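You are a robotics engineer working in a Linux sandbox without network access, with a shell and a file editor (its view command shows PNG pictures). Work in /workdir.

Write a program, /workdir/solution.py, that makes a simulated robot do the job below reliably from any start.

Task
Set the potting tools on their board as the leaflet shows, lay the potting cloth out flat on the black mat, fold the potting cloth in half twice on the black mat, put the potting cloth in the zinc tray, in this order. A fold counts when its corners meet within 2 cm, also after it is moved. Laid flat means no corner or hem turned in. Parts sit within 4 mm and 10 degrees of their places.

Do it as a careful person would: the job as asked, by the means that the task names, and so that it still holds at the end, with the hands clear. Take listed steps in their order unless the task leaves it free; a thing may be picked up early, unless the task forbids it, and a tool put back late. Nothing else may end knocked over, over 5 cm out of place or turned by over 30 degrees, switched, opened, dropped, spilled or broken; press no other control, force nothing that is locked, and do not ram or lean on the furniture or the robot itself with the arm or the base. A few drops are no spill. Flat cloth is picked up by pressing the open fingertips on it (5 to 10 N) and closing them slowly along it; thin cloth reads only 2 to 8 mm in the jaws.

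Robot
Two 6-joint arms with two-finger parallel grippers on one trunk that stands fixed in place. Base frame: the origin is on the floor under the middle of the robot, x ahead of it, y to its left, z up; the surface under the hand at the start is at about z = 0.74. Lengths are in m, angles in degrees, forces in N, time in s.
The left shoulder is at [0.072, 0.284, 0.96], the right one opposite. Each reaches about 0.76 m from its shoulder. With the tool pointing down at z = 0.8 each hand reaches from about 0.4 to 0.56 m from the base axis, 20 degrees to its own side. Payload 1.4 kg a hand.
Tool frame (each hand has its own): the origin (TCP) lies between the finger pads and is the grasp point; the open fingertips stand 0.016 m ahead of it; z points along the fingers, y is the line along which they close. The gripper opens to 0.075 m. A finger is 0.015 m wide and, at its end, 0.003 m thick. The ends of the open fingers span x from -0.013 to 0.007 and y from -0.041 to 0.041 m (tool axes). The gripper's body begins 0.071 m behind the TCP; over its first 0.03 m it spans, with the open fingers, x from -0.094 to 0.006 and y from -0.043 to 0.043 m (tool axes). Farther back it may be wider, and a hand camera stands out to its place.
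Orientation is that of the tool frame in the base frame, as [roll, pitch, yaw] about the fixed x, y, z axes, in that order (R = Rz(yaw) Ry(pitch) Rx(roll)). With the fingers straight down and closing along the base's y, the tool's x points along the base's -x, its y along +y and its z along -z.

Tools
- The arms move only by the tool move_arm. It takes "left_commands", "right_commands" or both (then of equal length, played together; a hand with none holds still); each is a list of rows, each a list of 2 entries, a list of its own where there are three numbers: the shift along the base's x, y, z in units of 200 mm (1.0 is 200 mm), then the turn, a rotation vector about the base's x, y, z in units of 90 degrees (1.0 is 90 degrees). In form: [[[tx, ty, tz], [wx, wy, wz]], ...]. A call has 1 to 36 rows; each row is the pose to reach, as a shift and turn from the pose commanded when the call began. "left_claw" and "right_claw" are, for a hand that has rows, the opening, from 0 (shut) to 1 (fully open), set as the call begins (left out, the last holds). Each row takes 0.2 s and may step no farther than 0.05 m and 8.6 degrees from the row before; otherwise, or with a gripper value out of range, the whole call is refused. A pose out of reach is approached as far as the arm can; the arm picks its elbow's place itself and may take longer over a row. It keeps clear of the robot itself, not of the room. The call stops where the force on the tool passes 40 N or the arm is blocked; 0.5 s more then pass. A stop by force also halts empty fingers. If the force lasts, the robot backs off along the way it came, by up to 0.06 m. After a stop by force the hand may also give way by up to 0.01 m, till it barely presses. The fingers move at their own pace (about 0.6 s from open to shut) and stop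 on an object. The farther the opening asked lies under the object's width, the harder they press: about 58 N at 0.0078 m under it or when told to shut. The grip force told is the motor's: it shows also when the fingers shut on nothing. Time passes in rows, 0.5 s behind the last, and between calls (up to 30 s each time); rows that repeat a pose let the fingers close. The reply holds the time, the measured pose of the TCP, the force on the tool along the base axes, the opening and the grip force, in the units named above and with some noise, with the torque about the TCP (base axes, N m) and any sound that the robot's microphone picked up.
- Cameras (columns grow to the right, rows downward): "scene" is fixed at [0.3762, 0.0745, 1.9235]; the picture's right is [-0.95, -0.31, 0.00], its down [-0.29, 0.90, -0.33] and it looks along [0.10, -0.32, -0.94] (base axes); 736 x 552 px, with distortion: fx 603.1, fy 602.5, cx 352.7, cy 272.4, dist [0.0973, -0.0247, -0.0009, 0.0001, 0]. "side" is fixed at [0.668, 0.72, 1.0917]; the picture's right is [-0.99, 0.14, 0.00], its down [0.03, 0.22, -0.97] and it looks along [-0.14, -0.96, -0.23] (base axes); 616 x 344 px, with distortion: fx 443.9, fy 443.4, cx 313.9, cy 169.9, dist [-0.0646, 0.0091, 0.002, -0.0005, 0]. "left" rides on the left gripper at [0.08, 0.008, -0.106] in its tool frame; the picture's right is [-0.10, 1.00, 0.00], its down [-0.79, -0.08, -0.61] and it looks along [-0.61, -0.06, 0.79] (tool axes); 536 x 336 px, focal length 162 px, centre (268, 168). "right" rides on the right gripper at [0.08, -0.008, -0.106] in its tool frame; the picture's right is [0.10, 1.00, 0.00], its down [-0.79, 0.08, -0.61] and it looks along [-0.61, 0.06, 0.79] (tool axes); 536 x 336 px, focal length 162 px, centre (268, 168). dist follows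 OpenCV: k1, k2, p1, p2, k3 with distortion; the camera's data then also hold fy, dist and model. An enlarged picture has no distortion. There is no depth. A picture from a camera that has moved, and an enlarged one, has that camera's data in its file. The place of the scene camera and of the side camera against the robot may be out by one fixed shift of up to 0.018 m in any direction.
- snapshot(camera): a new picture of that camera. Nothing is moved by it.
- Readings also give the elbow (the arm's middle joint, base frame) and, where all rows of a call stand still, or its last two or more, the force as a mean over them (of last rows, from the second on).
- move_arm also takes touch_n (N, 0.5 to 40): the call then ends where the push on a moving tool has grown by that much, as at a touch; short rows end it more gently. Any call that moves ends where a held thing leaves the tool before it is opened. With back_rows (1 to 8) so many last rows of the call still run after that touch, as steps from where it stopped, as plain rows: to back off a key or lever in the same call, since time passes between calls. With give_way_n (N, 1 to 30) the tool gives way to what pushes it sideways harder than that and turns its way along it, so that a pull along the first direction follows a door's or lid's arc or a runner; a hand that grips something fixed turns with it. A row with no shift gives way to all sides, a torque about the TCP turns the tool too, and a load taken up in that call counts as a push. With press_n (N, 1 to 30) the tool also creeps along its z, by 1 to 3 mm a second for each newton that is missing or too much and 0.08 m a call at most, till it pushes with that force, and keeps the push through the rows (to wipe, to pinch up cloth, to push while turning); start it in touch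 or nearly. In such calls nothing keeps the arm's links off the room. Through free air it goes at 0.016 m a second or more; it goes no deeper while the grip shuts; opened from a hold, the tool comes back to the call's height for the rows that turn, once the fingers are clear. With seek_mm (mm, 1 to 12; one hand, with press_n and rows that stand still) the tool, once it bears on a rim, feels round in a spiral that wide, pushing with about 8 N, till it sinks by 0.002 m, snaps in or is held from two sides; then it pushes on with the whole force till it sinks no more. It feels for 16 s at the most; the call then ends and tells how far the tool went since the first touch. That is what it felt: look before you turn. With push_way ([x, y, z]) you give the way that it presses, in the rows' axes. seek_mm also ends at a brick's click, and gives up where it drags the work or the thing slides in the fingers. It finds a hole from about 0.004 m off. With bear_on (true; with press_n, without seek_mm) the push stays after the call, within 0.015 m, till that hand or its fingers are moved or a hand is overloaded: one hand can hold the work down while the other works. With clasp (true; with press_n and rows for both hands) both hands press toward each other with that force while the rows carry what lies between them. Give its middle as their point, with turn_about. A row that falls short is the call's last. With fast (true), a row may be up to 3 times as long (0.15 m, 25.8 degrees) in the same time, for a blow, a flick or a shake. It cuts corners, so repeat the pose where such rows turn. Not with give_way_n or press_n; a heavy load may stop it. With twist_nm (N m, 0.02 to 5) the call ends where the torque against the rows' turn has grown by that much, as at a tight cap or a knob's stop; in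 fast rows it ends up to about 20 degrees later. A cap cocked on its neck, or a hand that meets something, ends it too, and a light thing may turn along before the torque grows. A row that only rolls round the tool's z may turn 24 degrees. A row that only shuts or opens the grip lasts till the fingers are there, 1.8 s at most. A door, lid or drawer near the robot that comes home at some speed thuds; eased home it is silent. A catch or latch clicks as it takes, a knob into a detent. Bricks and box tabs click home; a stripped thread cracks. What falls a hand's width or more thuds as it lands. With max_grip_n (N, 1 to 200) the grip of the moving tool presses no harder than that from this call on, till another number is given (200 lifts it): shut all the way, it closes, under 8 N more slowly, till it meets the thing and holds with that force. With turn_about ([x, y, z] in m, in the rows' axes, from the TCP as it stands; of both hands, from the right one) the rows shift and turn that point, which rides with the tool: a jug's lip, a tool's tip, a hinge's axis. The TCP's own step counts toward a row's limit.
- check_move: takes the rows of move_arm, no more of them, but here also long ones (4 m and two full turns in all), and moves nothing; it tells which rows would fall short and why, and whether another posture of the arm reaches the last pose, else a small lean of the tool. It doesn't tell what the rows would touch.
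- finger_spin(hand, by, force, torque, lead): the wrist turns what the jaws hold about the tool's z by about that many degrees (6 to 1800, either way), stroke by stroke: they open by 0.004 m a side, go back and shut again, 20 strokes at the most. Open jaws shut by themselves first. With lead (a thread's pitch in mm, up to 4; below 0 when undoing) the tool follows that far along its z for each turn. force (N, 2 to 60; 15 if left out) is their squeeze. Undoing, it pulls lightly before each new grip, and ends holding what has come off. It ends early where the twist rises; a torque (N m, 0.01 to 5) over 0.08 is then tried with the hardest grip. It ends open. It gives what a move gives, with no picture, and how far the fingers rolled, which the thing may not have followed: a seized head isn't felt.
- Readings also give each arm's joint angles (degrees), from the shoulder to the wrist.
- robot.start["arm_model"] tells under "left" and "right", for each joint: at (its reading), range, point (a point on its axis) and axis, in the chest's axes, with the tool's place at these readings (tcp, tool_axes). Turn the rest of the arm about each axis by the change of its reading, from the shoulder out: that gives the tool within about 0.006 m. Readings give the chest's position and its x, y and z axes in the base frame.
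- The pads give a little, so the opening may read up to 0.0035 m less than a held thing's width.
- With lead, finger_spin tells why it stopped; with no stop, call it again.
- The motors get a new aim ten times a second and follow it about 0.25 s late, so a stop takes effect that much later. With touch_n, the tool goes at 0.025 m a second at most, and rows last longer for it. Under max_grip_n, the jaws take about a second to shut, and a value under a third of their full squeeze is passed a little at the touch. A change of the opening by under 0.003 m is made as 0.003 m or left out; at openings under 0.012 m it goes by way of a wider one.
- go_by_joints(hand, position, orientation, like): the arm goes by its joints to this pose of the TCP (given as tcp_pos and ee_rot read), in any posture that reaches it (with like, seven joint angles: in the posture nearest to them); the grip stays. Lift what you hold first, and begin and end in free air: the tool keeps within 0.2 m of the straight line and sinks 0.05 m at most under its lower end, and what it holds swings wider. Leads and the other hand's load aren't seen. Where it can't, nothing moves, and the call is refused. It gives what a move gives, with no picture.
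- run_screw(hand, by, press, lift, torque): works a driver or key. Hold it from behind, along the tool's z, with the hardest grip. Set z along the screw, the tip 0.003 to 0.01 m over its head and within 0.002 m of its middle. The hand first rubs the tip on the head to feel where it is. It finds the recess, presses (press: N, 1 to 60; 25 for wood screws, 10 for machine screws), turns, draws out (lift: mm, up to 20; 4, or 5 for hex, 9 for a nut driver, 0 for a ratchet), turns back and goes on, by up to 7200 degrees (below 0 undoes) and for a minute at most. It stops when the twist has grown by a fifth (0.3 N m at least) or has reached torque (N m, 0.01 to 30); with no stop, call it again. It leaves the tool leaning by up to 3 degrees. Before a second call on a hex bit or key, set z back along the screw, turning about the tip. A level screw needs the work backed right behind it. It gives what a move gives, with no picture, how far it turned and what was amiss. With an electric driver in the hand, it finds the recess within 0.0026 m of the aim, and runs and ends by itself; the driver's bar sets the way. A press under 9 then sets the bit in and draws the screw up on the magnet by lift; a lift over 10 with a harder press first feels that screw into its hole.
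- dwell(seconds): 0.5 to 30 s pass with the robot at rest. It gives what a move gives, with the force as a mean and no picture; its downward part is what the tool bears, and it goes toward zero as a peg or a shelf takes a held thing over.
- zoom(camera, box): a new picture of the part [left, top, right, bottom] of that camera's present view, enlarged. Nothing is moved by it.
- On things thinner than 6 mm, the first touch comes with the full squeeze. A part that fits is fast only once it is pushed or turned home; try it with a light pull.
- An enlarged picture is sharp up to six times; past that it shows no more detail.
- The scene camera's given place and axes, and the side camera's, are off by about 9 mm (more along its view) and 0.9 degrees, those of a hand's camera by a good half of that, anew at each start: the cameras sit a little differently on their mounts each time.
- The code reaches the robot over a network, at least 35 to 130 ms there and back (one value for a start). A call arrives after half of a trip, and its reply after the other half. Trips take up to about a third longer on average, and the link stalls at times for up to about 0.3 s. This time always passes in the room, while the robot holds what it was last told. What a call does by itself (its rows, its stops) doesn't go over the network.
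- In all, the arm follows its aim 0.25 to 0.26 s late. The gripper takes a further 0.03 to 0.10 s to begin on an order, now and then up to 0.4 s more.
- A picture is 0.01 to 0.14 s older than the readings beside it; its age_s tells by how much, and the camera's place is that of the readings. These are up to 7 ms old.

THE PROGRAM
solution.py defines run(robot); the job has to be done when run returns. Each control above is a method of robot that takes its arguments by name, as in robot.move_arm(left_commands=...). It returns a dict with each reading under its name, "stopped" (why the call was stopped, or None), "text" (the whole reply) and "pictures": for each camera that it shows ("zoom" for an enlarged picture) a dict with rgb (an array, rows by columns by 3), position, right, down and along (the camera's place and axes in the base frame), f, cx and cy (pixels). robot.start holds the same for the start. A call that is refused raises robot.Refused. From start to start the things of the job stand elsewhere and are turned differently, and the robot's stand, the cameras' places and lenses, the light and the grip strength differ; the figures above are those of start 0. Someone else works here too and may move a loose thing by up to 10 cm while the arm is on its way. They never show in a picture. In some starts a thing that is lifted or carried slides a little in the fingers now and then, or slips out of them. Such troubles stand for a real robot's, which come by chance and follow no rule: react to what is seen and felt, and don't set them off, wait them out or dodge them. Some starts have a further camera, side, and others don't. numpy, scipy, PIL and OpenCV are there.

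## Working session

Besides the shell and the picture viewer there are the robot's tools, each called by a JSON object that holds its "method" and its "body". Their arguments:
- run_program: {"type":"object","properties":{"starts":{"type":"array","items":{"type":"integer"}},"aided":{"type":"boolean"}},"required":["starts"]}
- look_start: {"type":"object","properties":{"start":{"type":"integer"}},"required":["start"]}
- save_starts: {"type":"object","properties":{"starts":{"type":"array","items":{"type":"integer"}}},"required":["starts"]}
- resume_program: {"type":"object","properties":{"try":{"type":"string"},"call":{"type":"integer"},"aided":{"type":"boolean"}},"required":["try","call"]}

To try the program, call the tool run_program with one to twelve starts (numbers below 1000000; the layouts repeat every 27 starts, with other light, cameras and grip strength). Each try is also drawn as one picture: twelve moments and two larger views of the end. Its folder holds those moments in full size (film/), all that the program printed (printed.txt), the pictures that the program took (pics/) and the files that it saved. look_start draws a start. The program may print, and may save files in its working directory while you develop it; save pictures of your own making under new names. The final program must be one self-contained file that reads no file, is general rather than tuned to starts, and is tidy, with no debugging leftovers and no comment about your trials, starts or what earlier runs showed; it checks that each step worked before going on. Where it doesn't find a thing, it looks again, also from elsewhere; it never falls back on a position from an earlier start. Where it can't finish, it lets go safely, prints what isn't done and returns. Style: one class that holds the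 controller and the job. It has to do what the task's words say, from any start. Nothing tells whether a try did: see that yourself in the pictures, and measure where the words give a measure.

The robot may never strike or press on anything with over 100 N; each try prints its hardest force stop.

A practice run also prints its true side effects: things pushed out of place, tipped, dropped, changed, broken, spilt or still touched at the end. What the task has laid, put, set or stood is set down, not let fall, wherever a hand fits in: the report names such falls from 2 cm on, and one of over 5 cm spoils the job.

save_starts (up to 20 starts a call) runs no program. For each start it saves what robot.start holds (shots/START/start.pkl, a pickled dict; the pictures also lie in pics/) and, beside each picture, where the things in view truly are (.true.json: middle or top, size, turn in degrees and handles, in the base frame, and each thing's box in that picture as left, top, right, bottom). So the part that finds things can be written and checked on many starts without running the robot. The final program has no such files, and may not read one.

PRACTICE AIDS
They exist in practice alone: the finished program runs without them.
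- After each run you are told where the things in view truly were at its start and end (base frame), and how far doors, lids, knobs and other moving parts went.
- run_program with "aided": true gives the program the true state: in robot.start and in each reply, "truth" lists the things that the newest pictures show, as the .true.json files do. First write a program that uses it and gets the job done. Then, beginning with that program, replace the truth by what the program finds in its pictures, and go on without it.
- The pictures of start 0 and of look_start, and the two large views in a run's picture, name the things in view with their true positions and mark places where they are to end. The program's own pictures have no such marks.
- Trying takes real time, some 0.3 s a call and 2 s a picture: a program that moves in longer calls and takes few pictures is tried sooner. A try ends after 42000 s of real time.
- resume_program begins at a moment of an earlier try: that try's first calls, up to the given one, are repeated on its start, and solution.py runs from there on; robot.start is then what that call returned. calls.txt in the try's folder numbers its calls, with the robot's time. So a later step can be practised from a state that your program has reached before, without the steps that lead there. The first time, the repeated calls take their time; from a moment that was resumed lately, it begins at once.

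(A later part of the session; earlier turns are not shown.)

{"method": "run_program", "body": {"starts": [212,213,214,215,216,217,218,219,220,221,222,223]}}

```text
start 212: the program ran to its end; ended at 1374 s after 863 calls; force stops 0; side effects: none; picture: runs/093_start212/film.png
truly, at the start (base frame, m): tool board middle [0.506, 0.44, 0.751], turned 14.0 degrees; red mini spade middle [0.473, -0.411, 0.753], turned -5.0 degrees; yellow mini rake middle [0.486, -0.249, 0.754], turned -5.0 degrees; blue mini brush middle [0.466, -0.465, 0.753], turned -5.0 degrees; purple mini dibber middle [0.481, -0.303, 0.753], turned -5.0 degrees; white mini fork middle [0.478, -0.357, 0.753], turned -5.0 degrees; squeeze bottle middle [0.604, -0.405, 0.807], turned -95.0 degrees; air blower middle [0.597, -0.479, 0.8], turned -95.0 degrees; sealed powder tub middle [0.611, -0.332, 0.767], turned -95.0 degrees; twine spool middle [0.617, -0.258, 0.769], turned -95.0 degrees; potting cloth middle [0.456, 0.016, 0.765], its own corners [[0.358, 0.098, 0.749], [0.441, 0.023, 0.743], [0.541, -0.096, 0.743], [0.409, 0.055, 0.782]], 20% lying open; black mat top [0.436, 0.1, 0.742], turned -90.0 degrees; kit tray top [0.523, -0.361, 0.744], turned -95.0 degrees; zinc tray middle [0.523, -0.361, 0.748], turned -95.0 degrees
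truly, at the end (base frame, m): tool board middle [0.499, 0.466, 0.751], turned 14.0 degrees; red mini spade middle [0.529, 0.32, 0.765], turned 14.0 degrees; yellow mini rake middle [0.519, 0.357, 0.766], turned 14.0 degrees; blue mini brush middle [0.508, 0.397, 0.765], turned 14.0 degrees; purple mini dibber middle [0.498, 0.436, 0.764], turned 14.0 degrees; white mini fork middle [0.491, 0.476, 0.764], turned 14.0 degrees; squeeze bottle middle [0.425, 0.587, 0.811], turned 12.0 degrees; air blower middle [0.505, 0.609, 0.804], turned 13.0 degrees; sealed powder tub middle [0.443, 0.521, 0.772], turned 12.0 degrees; twine spool middle [0.523, 0.542, 0.774], turned 14.0 degrees; potting cloth middle [0.519, -0.36, 0.747], its own corners [[0.45, -0.261, 0.745], [0.448, -0.262, 0.751], [0.452, -0.254, 0.75], [0.446, -0.255, 0.747]], 27% lying open; black mat top [0.436, 0.1, 0.742], turned -90.0 degrees; kit tray top [0.523, -0.361, 0.744], turned -95.0 degrees
The job is done.

start 213: the program ran to its end; ended at 2026 s after 1137 calls; force stops 0; side effects: none; picture: runs/093_start213/film.png
truly, at the start (base frame, m): tool board middle [0.358, 0.545, 0.751], turned -22.0 degrees; red mini spade middle [0.493, -0.239, 0.753], turned -174.0 degrees; yellow mini rake middle [0.51, -0.4, 0.754], turned -174.0 degrees; blue mini brush middle [0.49, -0.185, 0.753], turned -174.0 degrees; purple mini dibber middle [0.505, -0.347, 0.753], turned -174.0 degrees; white mini fork middle [0.498, -0.293, 0.753], turned -174.0 degrees; squeeze bottle middle [0.365, -0.269, 0.807], turned 96.0 degrees; air blower middle [0.358, -0.195, 0.8], turned 96.0 degrees; sealed powder tub middle [0.372, -0.343, 0.767], turned 96.0 degrees; twine spool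 middle [0.38, -0.416, 0.769], turned 96.0 degrees; potting cloth middle [0.471, 0.133, 0.773], its own corners [[0.371, 0.185, 0.749], [0.467, 0.125, 0.743], [0.583, 0.063, 0.743], [0.389, 0.17, 0.781]], 16% lying open; black mat top [0.386, 0.15, 0.742], turned -90.0 degrees; kit tray top [0.453, -0.297, 0.744], turned 96.0 degrees; zinc tray middle [0.453, -0.297, 0.748], turned 96.0 degrees
truly, at the end (base frame, m): tool board middle [0.365, 0.56, 0.751], turned -22.0 degrees; red mini spade middle [0.303, 0.424, 0.765], turned -22.0 degrees; yellow mini rake middle [0.316, 0.461, 0.766], turned -21.0 degrees; blue mini brush middle [0.332, 0.5, 0.764], turned -22.0 degrees; purple mini dibber middle [0.347, 0.535, 0.764], turned -21.0 degrees; white mini fork middle [0.363, 0.57, 0.764], turned -22.0 degrees; squeeze bottle middle [0.378, 0.703, 0.811], turned -24.0 degrees; air blower middle [0.454, 0.671, 0.804], turned -25.0 degrees; sealed powder tub middle [0.352, 0.639, 0.772], turned -24.0 degrees; twine spool middle [0.428, 0.606, 0.774], turned -24.0 degrees; potting cloth middle [0.446, -0.297, 0.747], its own corners [[0.358, -0.208, 0.745], [0.363, -0.214, 0.749], [0.36, -0.205, 0.746], [0.363, -0.204, 0.746]], 26% lying open; black mat top [0.386, 0.15, 0.742], turned -90.0 degrees; kit tray top [0.453, -0.297, 0.744], turned 96.0 degrees
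The job is done.

start 214: the program ran to its end; ended at 4945 s after 2871 calls; force stops 0; side effects: none; picture: runs/093_start214/film.png
truly, at the start (base frame, m): tool board middle [0.403, 0.68, 0.75], turned -60.0 degrees; red mini spade middle [0.622, -0.174, 0.754], turned 124.0 degrees; yellow mini rake middle [0.488, -0.265, 0.755], turned 125.0 degrees; blue mini brush middle [0.668, -0.145, 0.754], turned 124.0 degrees; purple mini dibber middle [0.534, -0.235, 0.754], turned 124.0 degrees; white mini fork middle [0.577, -0.204, 0.754], turned 124.0 degrees; squeeze bottle middle [0.536, -0.075, 0.808], turned 34.0 degrees; air blower middle [0.597, -0.034, 0.802], turned 34.0 degrees; sealed powder tub middle [0.474, -0.116, 0.769], turned 34.0 degrees; twine spool middle [0.413, -0.157, 0.77], turned 34.0 degrees; potting cloth middle [0.411, 0.271, 0.766], its own corners [[0.296, 0.319, 0.745], [0.404, 0.267, 0.743], [0.534, 0.191, 0.743], [0.336, 0.323, 0.762]], 19% lying open; black mat top [0.386, 0.25, 0.742], turned -90.0 degrees; kit tray top [0.552, -0.166, 0.745], turned 34.0 degrees; zinc tray middle [0.552, -0.166, 0.749], turned 34.0 degrees
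truly, at the end (base frame, m): tool board middle [0.402, 0.68, 0.75], turned -60.0 degrees; red mini spade middle [0.271, 0.612, 0.763], turned -60.0 degrees; yellow mini rake middle [0.305, 0.633, 0.765], turned -60.0 degrees; blue mini brush middle [0.339, 0.654, 0.763], turned -60.0 degrees; purple mini dibber middle [0.373, 0.672, 0.763], turned -60.0 degrees; white mini fork middle [0.41, 0.691, 0.763], turned -60.0 degrees; squeeze bottle middle [0.501, 0.785, 0.811], turned -61.0 degrees; air blower middle [0.54, 0.712, 0.804], turned -61.0 degrees; sealed powder tub middle [0.44, 0.751, 0.772], turned -60.0 degrees; twine spool middle [0.482, 0.677, 0.773], turned -61.0 degrees; potting cloth middle [0.567, -0.185, 0.747], its own corners [[0.563, -0.061, 0.745], [0.569, -0.058, 0.747], [0.57, -0.06, 0.749], [0.561, -0.066, 0.749]], 27% lying open; black mat top [0.386, 0.25, 0.742], turned -90.0 degrees; kit tray top [0.567, -0.192, 0.744], turned 34.0 degrees
The job is done.

start 215: the program ran to its end; ended at 2149 s after 1345 calls; force stops 0; side effects: none; picture: runs/093_start215/film.png
truly, at the start (base frame, m): tool board middle [0.524, 0.33, 0.751], turned 157.0 degrees; red mini spade middle [0.414, -0.475, 0.753], turned -12.0 degrees; yellow mini rake middle [0.447, -0.317, 0.754], turned -12.0 degrees; blue mini brush middle [0.4, -0.527, 0.753], turned -12.0 degrees; purple mini dibber middle [0.435, -0.369, 0.753], turned -12.0 degrees; white mini fork middle [0.425, -0.422, 0.753], turned -12.0 degrees; squeeze bottle middle [0.545, -0.486, 0.807], turned -102.0 degrees; air blower middle [0.529, -0.559, 0.8], turned -102.0 degrees; sealed powder tub middle [0.56, -0.414, 0.767], turned -102.0 degrees; twine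 spool middle [0.576, -0.342, 0.769], turned -102.0 degrees; potting cloth middle [0.555, -0.045, 0.767], its own corners [[0.461, 0.036, 0.744], [0.549, -0.06, 0.743], [0.64, -0.163, 0.743], [0.507, 0.006, 0.772]], 19% lying open; black mat top [0.486, 0.0, 0.742], turned -90.0 degrees; kit tray top [0.469, -0.432, 0.744], turned -102.0 degrees; zinc tray middle [0.469, -0.432, 0.748], turned -102.0 degrees
truly, at the end (base frame, m): tool board middle [0.544, 0.353, 0.751], turned 158.0 degrees; red mini spade middle [0.607, 0.492, 0.764], turned 158.0 degrees; yellow mini rake middle [0.591, 0.453, 0.765], turned 158.0 degrees; blue mini brush middle [0.577, 0.414, 0.764], turned 158.0 degrees; purple mini dibber middle [0.562, 0.379, 0.764], turned 157.0 degrees; white mini fork middle [0.544, 0.341, 0.764], turned 158.0 degrees; squeeze bottle middle [0.531, 0.212, 0.813], turned -177.0 degrees; air blower middle [0.453, 0.245, 0.806], turned 157.0 degrees; sealed powder tub middle [0.556, 0.277, 0.773], turned 160.0 degrees; twine spool middle [0.481, 0.31, 0.774], turned 158.0 degrees; potting cloth middle [0.468, -0.428, 0.747], its own corners [[0.409, -0.319, 0.745], [0.413, -0.32, 0.749], [0.413, -0.318, 0.748], [0.413, -0.316, 0.746]], 27% lying open; black mat top [0.486, 0.0, 0.742], turned -90.0 degrees; kit tray top [0.469, -0.432, 0.744], turned -102.0 degrees
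The job is done.

start 216: the program ran to its end; ended at 897 s after 708 calls; force stops 0; side effects: none; picture: runs/093_start216/film.png
truly, at the start (base frame, m): tool board middle [0.71, -0.031, 0.75], turned -32.0 degrees; red mini spade middle [0.221, -0.808, 0.753], turned 48.0 degrees; yellow mini rake middle [0.099, -0.701, 0.754], turned 48.0 degrees; blue mini brush middle [0.259, -0.846, 0.753], turned 48.0 degrees; purple mini dibber middle [0.139, -0.737, 0.753], turned 48.0 degrees; white mini fork middle [0.181, -0.772, 0.753], turned 48.0 degrees; squeeze bottle middle [0.295, -0.7, 0.807], turned -42.0 degrees; air blower middle [0.35, -0.749, 0.8], turned -42.0 degrees; sealed powder tub middle [0.24, -0.65, 0.767], turned -42.0 degrees; twine spool middle [0.185, -0.601, 0.769], turned -42.0 degrees; potting cloth middle [0.306, -0.308, 0.765], its own corners [[0.324, -0.184, 0.75], [0.304, -0.301, 0.743], [0.292, -0.449, 0.743], [0.31, -0.214, 0.779]], 21% lying open; black mat top [0.379, -0.308, 0.742], turned -135.0 degrees; kit tray top [0.211, -0.738, 0.744], turned -42.0 degrees; zinc tray middle [0.211, -0.738, 0.748], turned -42.0 degrees
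truly, at the end (base frame, m): tool board middle [0.699, 0.006, 0.75], turned -27.0 degrees; red mini spade middle [0.626, -0.123, 0.763], turned -27.0 degrees; yellow mini rake middle [0.643, -0.087, 0.764], turned -27.0 degrees; blue mini brush middle [0.66, -0.051, 0.763], turned -27.0 degrees; purple mini dibber middle [0.678, -0.015, 0.763], turned -27.0 degrees; white mini fork middle [0.698, 0.02, 0.763], turned -27.0 degrees; squeeze bottle middle [0.721, 0.147, 0.811], turned -19.0 degrees; air blower middle [0.796, 0.11, 0.804], turned -25.0 degrees; sealed powder tub middle [0.689, 0.084, 0.772], turned -25.0 degrees; twine spool middle [0.367, -0.047, 0.767], turned -17.0 degrees; potting cloth middle [0.306, -0.308, 0.765], its own corners [[0.324, -0.184, 0.75], [0.304, -0.301, 0.743], [0.292, -0.449, 0.743], [0.31, -0.214, 0.779]], 21% lying open; black mat top [0.379, -0.308, 0.742], turned -135.0 degrees; kit tray top [0.211, -0.738, 0.744], turned -42.0 degrees; zinc tray middle [0.211, -0.738, 0.748], turned -42.0 degrees
Not done: setting the tools on their board; laying out and folding the cloth and putting it in the tray

start 217: the program ran to its end; ended at 1561 s after 927 calls; force stops 0; side effects: none; picture: runs/093_start217/film.png
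truly, at the start (base frame, m): tool board middle [0.442, 0.427, 0.751], turned -147.0 degrees; red mini spade middle [0.462, -0.362, 0.753], turned -13.0 degrees; yellow mini rake middle [0.497, -0.204, 0.754], turned -13.0 degrees; blue mini brush middle [0.448, -0.414, 0.753], turned -13.0 degrees; purple mini dibber middle [0.484, -0.256, 0.753], turned -13.0 degrees; white mini fork middle [0.474, -0.309, 0.753], turned -13.0 degrees; squeeze bottle middle [0.593, -0.374, 0.807], turned -103.0 degrees; air blower middle [0.576, -0.446, 0.8], turned -103.0 degrees; sealed powder tub middle [0.609, -0.302, 0.767], turned -103.0 degrees; twine spool middle [0.625, -0.23, 0.769], turned -103.0 degrees; potting cloth middle [0.44, 0.089, 0.764], its own corners [[0.339, 0.162, 0.743], [0.428, 0.092, 0.743], [0.546, 0.012, 0.743], [0.366, 0.131, 0.77]], 20% lying open; black mat top [0.436, 0.1, 0.742], turned -90.0 degrees; kit tray top [0.518, -0.319, 0.744], turned -103.0 degrees; zinc tray middle [0.518, -0.319, 0.748], turned -103.0 degrees
truly, at the end (base frame, m): tool board middle [0.426, 0.448, 0.751], turned -146.0 degrees; red mini spade middle [0.345, 0.575, 0.763], turned -146.0 degrees; yellow mini rake middle [0.37, 0.543, 0.765], turned -146.0 degrees; blue mini brush middle [0.393, 0.51, 0.764], turned -146.0 degrees; purple mini dibber middle [0.415, 0.475, 0.764], turned -145.0 degrees; white mini fork middle [0.437, 0.443, 0.764], turned -145.0 degrees; squeeze bottle middle [0.537, 0.361, 0.813], turned -143.0 degrees; air blower middle [0.468, 0.314, 0.806], turned -146.0 degrees; sealed powder tub middle [0.498, 0.417, 0.773], turned -144.0 degrees; twine spool middle [0.429, 0.371, 0.775], turned -147.0 degrees; potting cloth middle [0.507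, -0.35, 0.747], its own corners [[0.468, -0.231, 0.745], [0.475, -0.226, 0.745], [0.475, -0.229, 0.747], [0.474, -0.232, 0.749]], 27% lying open; black mat top [0.436, 0.1, 0.742], turned -90.0 degrees; kit tray top [0.51, -0.347, 0.744], turned -103.0 degrees
The job is done.

start 218: the program ran to its end; ended at 1521 s after 931 calls; force stops 1, the hardest at 40 N; side effects: none; picture: runs/093_start218/film.png
truly, at the start (base frame, m): tool board middle [0.337, 0.545, 0.751], turned -30.0 degrees; red mini spade middle [0.58, -0.22, 0.754], turned 157.0 degrees; yellow mini rake middle [0.519, -0.37, 0.755], turned 157.0 degrees; blue mini brush middle [0.603, -0.17, 0.754], turned 157.0 degrees; purple mini dibber middle [0.54, -0.32, 0.754], turned 158.0 degrees; white mini fork middle [0.559, -0.269, 0.754], turned 158.0 degrees; squeeze bottle middle [0.453, -0.186, 0.808], turned 67.0 degrees; air blower middle [0.482, -0.117, 0.802], turned 67.0 degrees; sealed powder tub middle [0.425, -0.254, 0.769], turned 67.0 degrees; twine spool middle [0.397, -0.322, 0.77], turned 67.0 degrees; potting cloth middle [0.363, 0.199, 0.772], its own corners [[0.261, 0.248, 0.748], [0.362, 0.195, 0.743], [0.501, 0.137, 0.744], [0.282, 0.238, 0.779]], 18% lying open; black mat top [0.386, 0.15, 0.742], turned -90.0 degrees; kit tray top [0.518, -0.252, 0.745], turned 67.0 degrees; zinc tray middle [0.518, -0.252, 0.749], turned 67.0 degrees
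truly, at the end (base frame, m): tool board middle [0.35, 0.567, 0.751], turned -31.0 degrees; red mini spade middle [0.269, 0.442, 0.765], turned -30.0 degrees; yellow mini rake middle [0.288, 0.476, 0.766], turned -31.0 degrees; blue mini brush middle [0.308, 0.51, 0.764], turned -31.0 degrees; purple mini dibber middle [0.33, 0.545, 0.764], turned -31.0 degrees; white mini fork middle [0.352, 0.578, 0.764], turned -31.0 degrees; squeeze bottle middle [0.383, 0.706, 0.811], turned -33.0 degrees; air blower middle [0.456, 0.663, 0.804], turned -32.0 degrees; sealed powder tub middle [0.348, 0.647, 0.772], turned -31.0 degrees; twine spool middle [0.421, 0.603, 0.774], turned -30.0 degrees; potting cloth middle [0.526, -0.254, 0.748], its own corners [[0.48, -0.133, 0.748], [0.491, -0.135, 0.749], [0.48, -0.141, 0.754], [0.478, -0.14, 0.747]], 27% lying open; black mat top [0.386, 0.15, 0.742], turned -90.0 degrees; kit tray top [0.531, -0.252, 0.745], turned 69.0 degrees
The job is done.

start 219: the program ran to its end; ended at 1523 s after 964 calls; force stops 1, the hardest at 46 N; side effects: none; picture: runs/093_start219/film.png
truly, at the start (base frame, m): tool board middle [0.325, 0.517, 0.751], turned 158.0 degrees; red mini spade middle [0.553, -0.136, 0.755], turned -165.0 degrees; yellow mini rake middle [0.597, -0.292, 0.755], turned -165.0 degrees; blue mini brush middle [0.54, -0.084, 0.755], turned -165.0 degrees; purple mini dibber middle [0.583, -0.24, 0.754], turned -165.0 degrees; white mini fork middle [0.567, -0.189, 0.754], turned -165.0 degrees; squeeze bottle middle [0.431, -0.188, 0.808], turned 105.0 degrees; air blower middle [0.412, -0.116, 0.802], turned 105.0 degrees; sealed powder tub middle [0.451, -0.259, 0.768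], turned 105.0 degrees; twine spool middle [0.471, -0.331, 0.769], turned 105.0 degrees; potting cloth middle [0.403, 0.189, 0.764], its own corners [[0.318, 0.282, 0.751], [0.393, 0.177, 0.743], [0.482, 0.076, 0.743], [0.383, 0.258, 0.777]], 20% lying open; black mat top [0.386, 0.15, 0.742], turned -90.0 degrees; kit tray top [0.523, -0.2, 0.745], turned 105.0 degrees; zinc tray middle [0.523, -0.2, 0.749], turned 105.0 degrees
truly, at the end (base frame, m): tool board middle [0.337, 0.552, 0.751], turned 158.0 degrees; red mini spade middle [0.399, 0.691, 0.763], turned 158.0 degrees; yellow mini rake middle [0.384, 0.65, 0.765], turned 158.0 degrees; blue mini brush middle [0.371, 0.615, 0.764], turned 158.0 degrees; purple mini dibber middle [0.356, 0.579, 0.764], turned 157.0 degrees; white mini fork middle [0.337, 0.541, 0.764], turned 157.0 degrees; squeeze bottle middle [0.325, 0.411, 0.813], turned 158.0 degrees; air blower middle [0.249, 0.442, 0.806], turned 161.0 degrees; sealed powder tub middle [0.352, 0.475, 0.773], turned 156.0 degrees; twine spool middle [0.275, 0.506, 0.774], turned 158.0 degrees; potting cloth middle [0.524, -0.209, 0.748], its own corners [[0.426, -0.133, 0.747], [0.435, -0.123, 0.747], [0.432, -0.122, 0.748], [0.431, -0.132, 0.751]], 27% lying open; black mat top [0.386, 0.15, 0.742], turned -90.0 degrees; kit tray top [0.522, -0.211, 0.745], turned 107.0 degrees
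The job is done.

start 220: the program ran to its end; ended at 3700 s after 2209 calls; force stops 0; side effects: none; picture: runs/093_start220/film.png
truly, at the start (base frame, m): tool board middle [0.463, 0.447, 0.751], turned 4.0 degrees; red mini spade middle [0.459, -0.204, 0.754], turned -76.0 degrees; yellow mini rake middle [0.616, -0.163, 0.756], turned -76.0 degrees; blue mini brush middle [0.406, -0.216, 0.754], turned -76.0 degrees; purple mini dibber middle [0.563, -0.176, 0.755], turned -76.0 degrees; white mini fork middle [0.512, -0.191, 0.755], turned -76.0 degrees; squeeze bottle middle [0.508, -0.327, 0.808], turned -166.0 degrees; air blower middle [0.437, -0.345, 0.8], turned -166.0 degrees; sealed powder tub middle [0.58, -0.308, 0.768], turned -166.0 degrees; twine spool middle [0.651, -0.289, 0.77], turned -166.0 degrees; potting cloth middle [0.575, 0.129, 0.765], its own corners [[0.484, 0.213, 0.751], [0.563, 0.134, 0.743], [0.667, 0.026, 0.743], [0.54, 0.199, 0.773]], 20% lying open; black mat top [0.536, 0.1, 0.742], turned -90.0 degrees; kit tray top [0.523, -0.235, 0.745], turned -166.0 degrees; zinc tray middle [0.523, -0.235, 0.749], turned -166.0 degrees
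truly, at the end (base frame, m): tool board middle [0.46, 0.489, 0.751], turned 4.0 degrees; red mini spade middle [0.464, 0.339, 0.765], turned 4.0 degrees; yellow mini rake middle [0.459, 0.38, 0.766], turned 4.0 degrees; blue mini brush middle [0.458, 0.419, 0.764], turned 4.0 degrees; purple mini dibber middle [0.454, 0.457, 0.764], turned 4.0 degrees; white mini fork middle [0.454, 0.499, 0.764], turned 4.0 degrees; squeeze bottle middle [0.411, 0.621, 0.811], turned -176.0 degrees; air blower middle [0.494, 0.629, 0.804], turned -177.0 degrees; sealed powder tub middle [0.413, 0.551, 0.772], turned 179.0 degrees; twine spool middle [0.497, 0.557, 0.774], turned -177.0 degrees; potting cloth middle [0.53, -0.241, 0.749], its own corners [[0.58, -0.122, 0.749], [0.575, -0.125, 0.747], [0.577, -0.133, 0.758], [0.586, -0.13, 0.749]], 27% lying open; black mat top [0.536, 0.1, 0.742], turned -90.0 degrees; kit tray top [0.522, -0.249, 0.745], turned -167.0 degrees
The job is done.

start 221: the program ran to its end; ended at 1494 s after 900 calls; force stops 0; side effects: none; picture: runs/093_start221/film.png
truly, at the start (base frame, m): tool board middle [0.352, 0.422, 0.751], turned -26.0 degrees; red mini spade middle [0.494, -0.272, 0.754], turned -134.0 degrees; yellow mini rake middle [0.611, -0.384, 0.755], turned -134.0 degrees; blue mini brush middle [0.457, -0.233, 0.755], turned -134.0 degrees; purple mini dibber middle [0.573, -0.346, 0.754], turned -134.0 degrees; white mini fork middle [0.533, -0.31, 0.754], turned -134.0 degrees; squeeze bottle middle [0.416, -0.378, 0.808], turned 136.0 degrees; air blower middle [0.363, -0.326, 0.801], turned 136.0 degrees; sealed powder tub middle [0.469, -0.429, 0.768], turned 136.0 degrees; twine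 spool middle [0.522, -0.48, 0.769], turned 136.0 degrees; potting cloth middle [0.349, 0.037, 0.763], its own corners [[0.289, 0.14, 0.751], [0.339, 0.056, 0.743], [0.389, -0.115, 0.743], [0.301, 0.125, 0.767]], 20% lying open; black mat top [0.386, 0.05, 0.742], turned -90.0 degrees; kit tray top [0.501, -0.342, 0.745], turned 136.0 degrees; zinc tray middle [0.501, -0.342, 0.749], turned 136.0 degrees
truly, at the end (base frame, m): tool board middle [0.37, 0.459, 0.751], turned -26.0 degrees; red mini spade middle [0.3, 0.329, 0.765], turned -26.0 degrees; yellow mini rake middle [0.316, 0.364, 0.766], turned -26.0 degrees; blue mini brush middle [0.332, 0.4, 0.764], turned -26.0 degrees; purple mini dibber middle [0.35, 0.435, 0.764], turned -26.0 degrees; white mini fork middle [0.371, 0.473, 0.764], turned -26.0 degrees; squeeze bottle middle [0.391, 0.6, 0.811], turned -26.0 degrees; air blower middle [0.469, 0.562, 0.804], turned -28.0 degrees; sealed powder tub middle [0.363, 0.539, 0.772], turned -21.0 degrees; twine spool middle [0.438, 0.502, 0.774], turned -29.0 degrees; potting cloth middle [0.508, -0.348, 0.749], its own corners [[0.491, -0.221, 0.75], [0.489, -0.226, 0.747], [0.482, -0.231, 0.751], [0.502, -0.225, 0.756]], 27% lying open; black mat top [0.386, 0.05, 0.742], turned -90.0 degrees; kit tray top [0.497, -0.348, 0.745], turned 136.0 degrees
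The job is done.

start 222: the program ran to its end; ended at 5027 s after 2882 calls; force stops 2, the hardest at 48 N; side effects: none; picture: runs/093_start222/film.png
truly, at the start (base frame, m): tool board middle [0.202, 0.525, 0.751], turned -40.0 degrees; red mini spade middle [0.477, 0.034, 0.755], turned -43.0 degrees; yellow mini rake middle [0.587, 0.152, 0.756], turned -43.0 degrees; blue mini brush middle [0.438, -0.004, 0.755], turned -43.0 degrees; purple mini dibber middle [0.55, 0.113, 0.755], turned -43.0 degrees; white mini fork middle [0.514, 0.072, 0.755], turned -43.0 degrees; squeeze bottle middle [0.583, -0.044, 0.808], turned -133.0 degrees; air blower middle [0.532, -0.098, 0.801], turned -133.0 degrees; sealed powder tub middle [0.634, 0.01, 0.768], turned -133.0 degrees; twine spool middle [0.685, 0.064, 0.77], turned -133.0 degrees; potting cloth middle [0.408, 0.31, 0.766], its own corners [[0.274, 0.296, 0.743], [0.392, 0.304, 0.743], [0.561, 0.289, 0.743], [0.351, 0.321, 0.77]], 19% lying open; black mat top [0.379, 0.308, 0.742], turned -45.0 degrees; kit tray top [0.547, 0.042, 0.745], turned -133.0 degrees
truly, at the end (base frame, m): tool board middle [0.176, 0.554, 0.75], turned -45.0 degrees; red mini spade middle [0.066, 0.453, 0.763], turned -46.0 degrees; yellow mini rake middle [0.094, 0.483, 0.764], turned -45.0 degrees; blue mini brush middle [0.122, 0.512, 0.763], turned -45.0 degrees; purple mini dibber middle [0.15, 0.539, 0.763], turned -46.0 degrees; white mini fork middle [0.179, 0.565, 0.763], turned -45.0 degrees; squeeze bottle middle [0.242, 0.68, 0.811], turned -31.0 degrees; air blower middle [0.301, 0.622, 0.804], turned -44.0 degrees; sealed powder tub middle [0.193, 0.631, 0.772], turned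 -46.0 degrees; twine spool middle [0.253, 0.57, 0.773], turned -45.0 degrees; potting cloth middle [0.45, 0.241, 0.744], its own corners [[0.66, 0.222, 0.741], [0.564, 0.446, 0.745], [0.216, 0.32, 0.743], [0.337, 0.05, 0.748]], 75% lying open; black mat top [0.379, 0.308, 0.742], turned -45.0 degrees; kit tray top [0.548, 0.038, 0.747], turned -136.0 degrees
Not done: laying out and folding the cloth and putting it in the tray

start 223: the program ran to its end; ended at 2493 s after 1558 calls; force stops 0; side effects: none; picture: runs/093_start223/film.png
truly, at the start (base frame, m): tool board middle [0.513, 0.44, 0.751], turned 73.0 degrees; red mini spade middle [0.514, -0.367, 0.753], turned 74.0 degrees; yellow mini rake middle [0.357, -0.325, 0.754], turned 74.0 degrees; blue mini brush middle [0.565, -0.384, 0.753], turned 74.0 degrees; purple mini dibber middle [0.409, -0.34, 0.753], turned 74.0 degrees; white mini fork middle [0.462, -0.352, 0.753], turned 74.0 degrees; squeeze bottle middle [0.532, -0.237, 0.807], turned -16.0 degrees; air blower middle [0.604, -0.257, 0.8], turned -16.0 degrees; sealed powder tub middle [0.461, -0.217, 0.767], turned -16.0 degrees; twine spool middle [0.39, -0.197, 0.769], turned -16.0 degrees; potting cloth middle [0.507, 0.081, 0.77], its own corners [[0.405, 0.145, 0.771], [0.497, 0.084, 0.743], [0.609, 0.014, 0.743], [0.423, 0.128, 0.775]], 18% lying open; black mat top [0.486, 0.15, 0.742], turned -90.0 degrees; kit tray top [0.474, -0.309, 0.744], turned -16.0 degrees; zinc tray middle [0.474, -0.309, 0.748], turned -16.0 degrees
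truly, at the end (base frame, m): tool board middle [0.533, 0.463, 0.751], turned 71.0 degrees; red mini spade middle [0.672, 0.412, 0.765], turned 71.0 degrees; yellow mini rake middle [0.633, 0.421, 0.766], turned 71.0 degrees; blue mini brush middle [0.596, 0.435, 0.764], turned 71.0 degrees; purple mini dibber middle [0.561, 0.447, 0.764], turned 71.0 degrees; white mini fork middle [0.521, 0.463, 0.764], turned 71.0 degrees; squeeze bottle middle [0.391, 0.469, 0.812], turned 70.0 degrees; air blower middle [0.42, 0.547, 0.805], turned 69.0 degrees; sealed powder tub middle [0.458, 0.444, 0.773], turned 69.0 degrees; twine spool middle [0.484, 0.525, 0.774], turned 71.0 degrees; potting cloth middle [0.466, -0.306, 0.747], its own corners [[0.41, -0.198, 0.745], [0.416, -0.19, 0.749], [0.415, -0.191, 0.751], [0.413, -0.194, 0.752]], 27% lying open; black mat top [0.486, 0.15, 0.742], turned -90.0 degrees; kit tray top [0.474, -0.309, 0.744], turned -16.0 degrees
The job is done.
```

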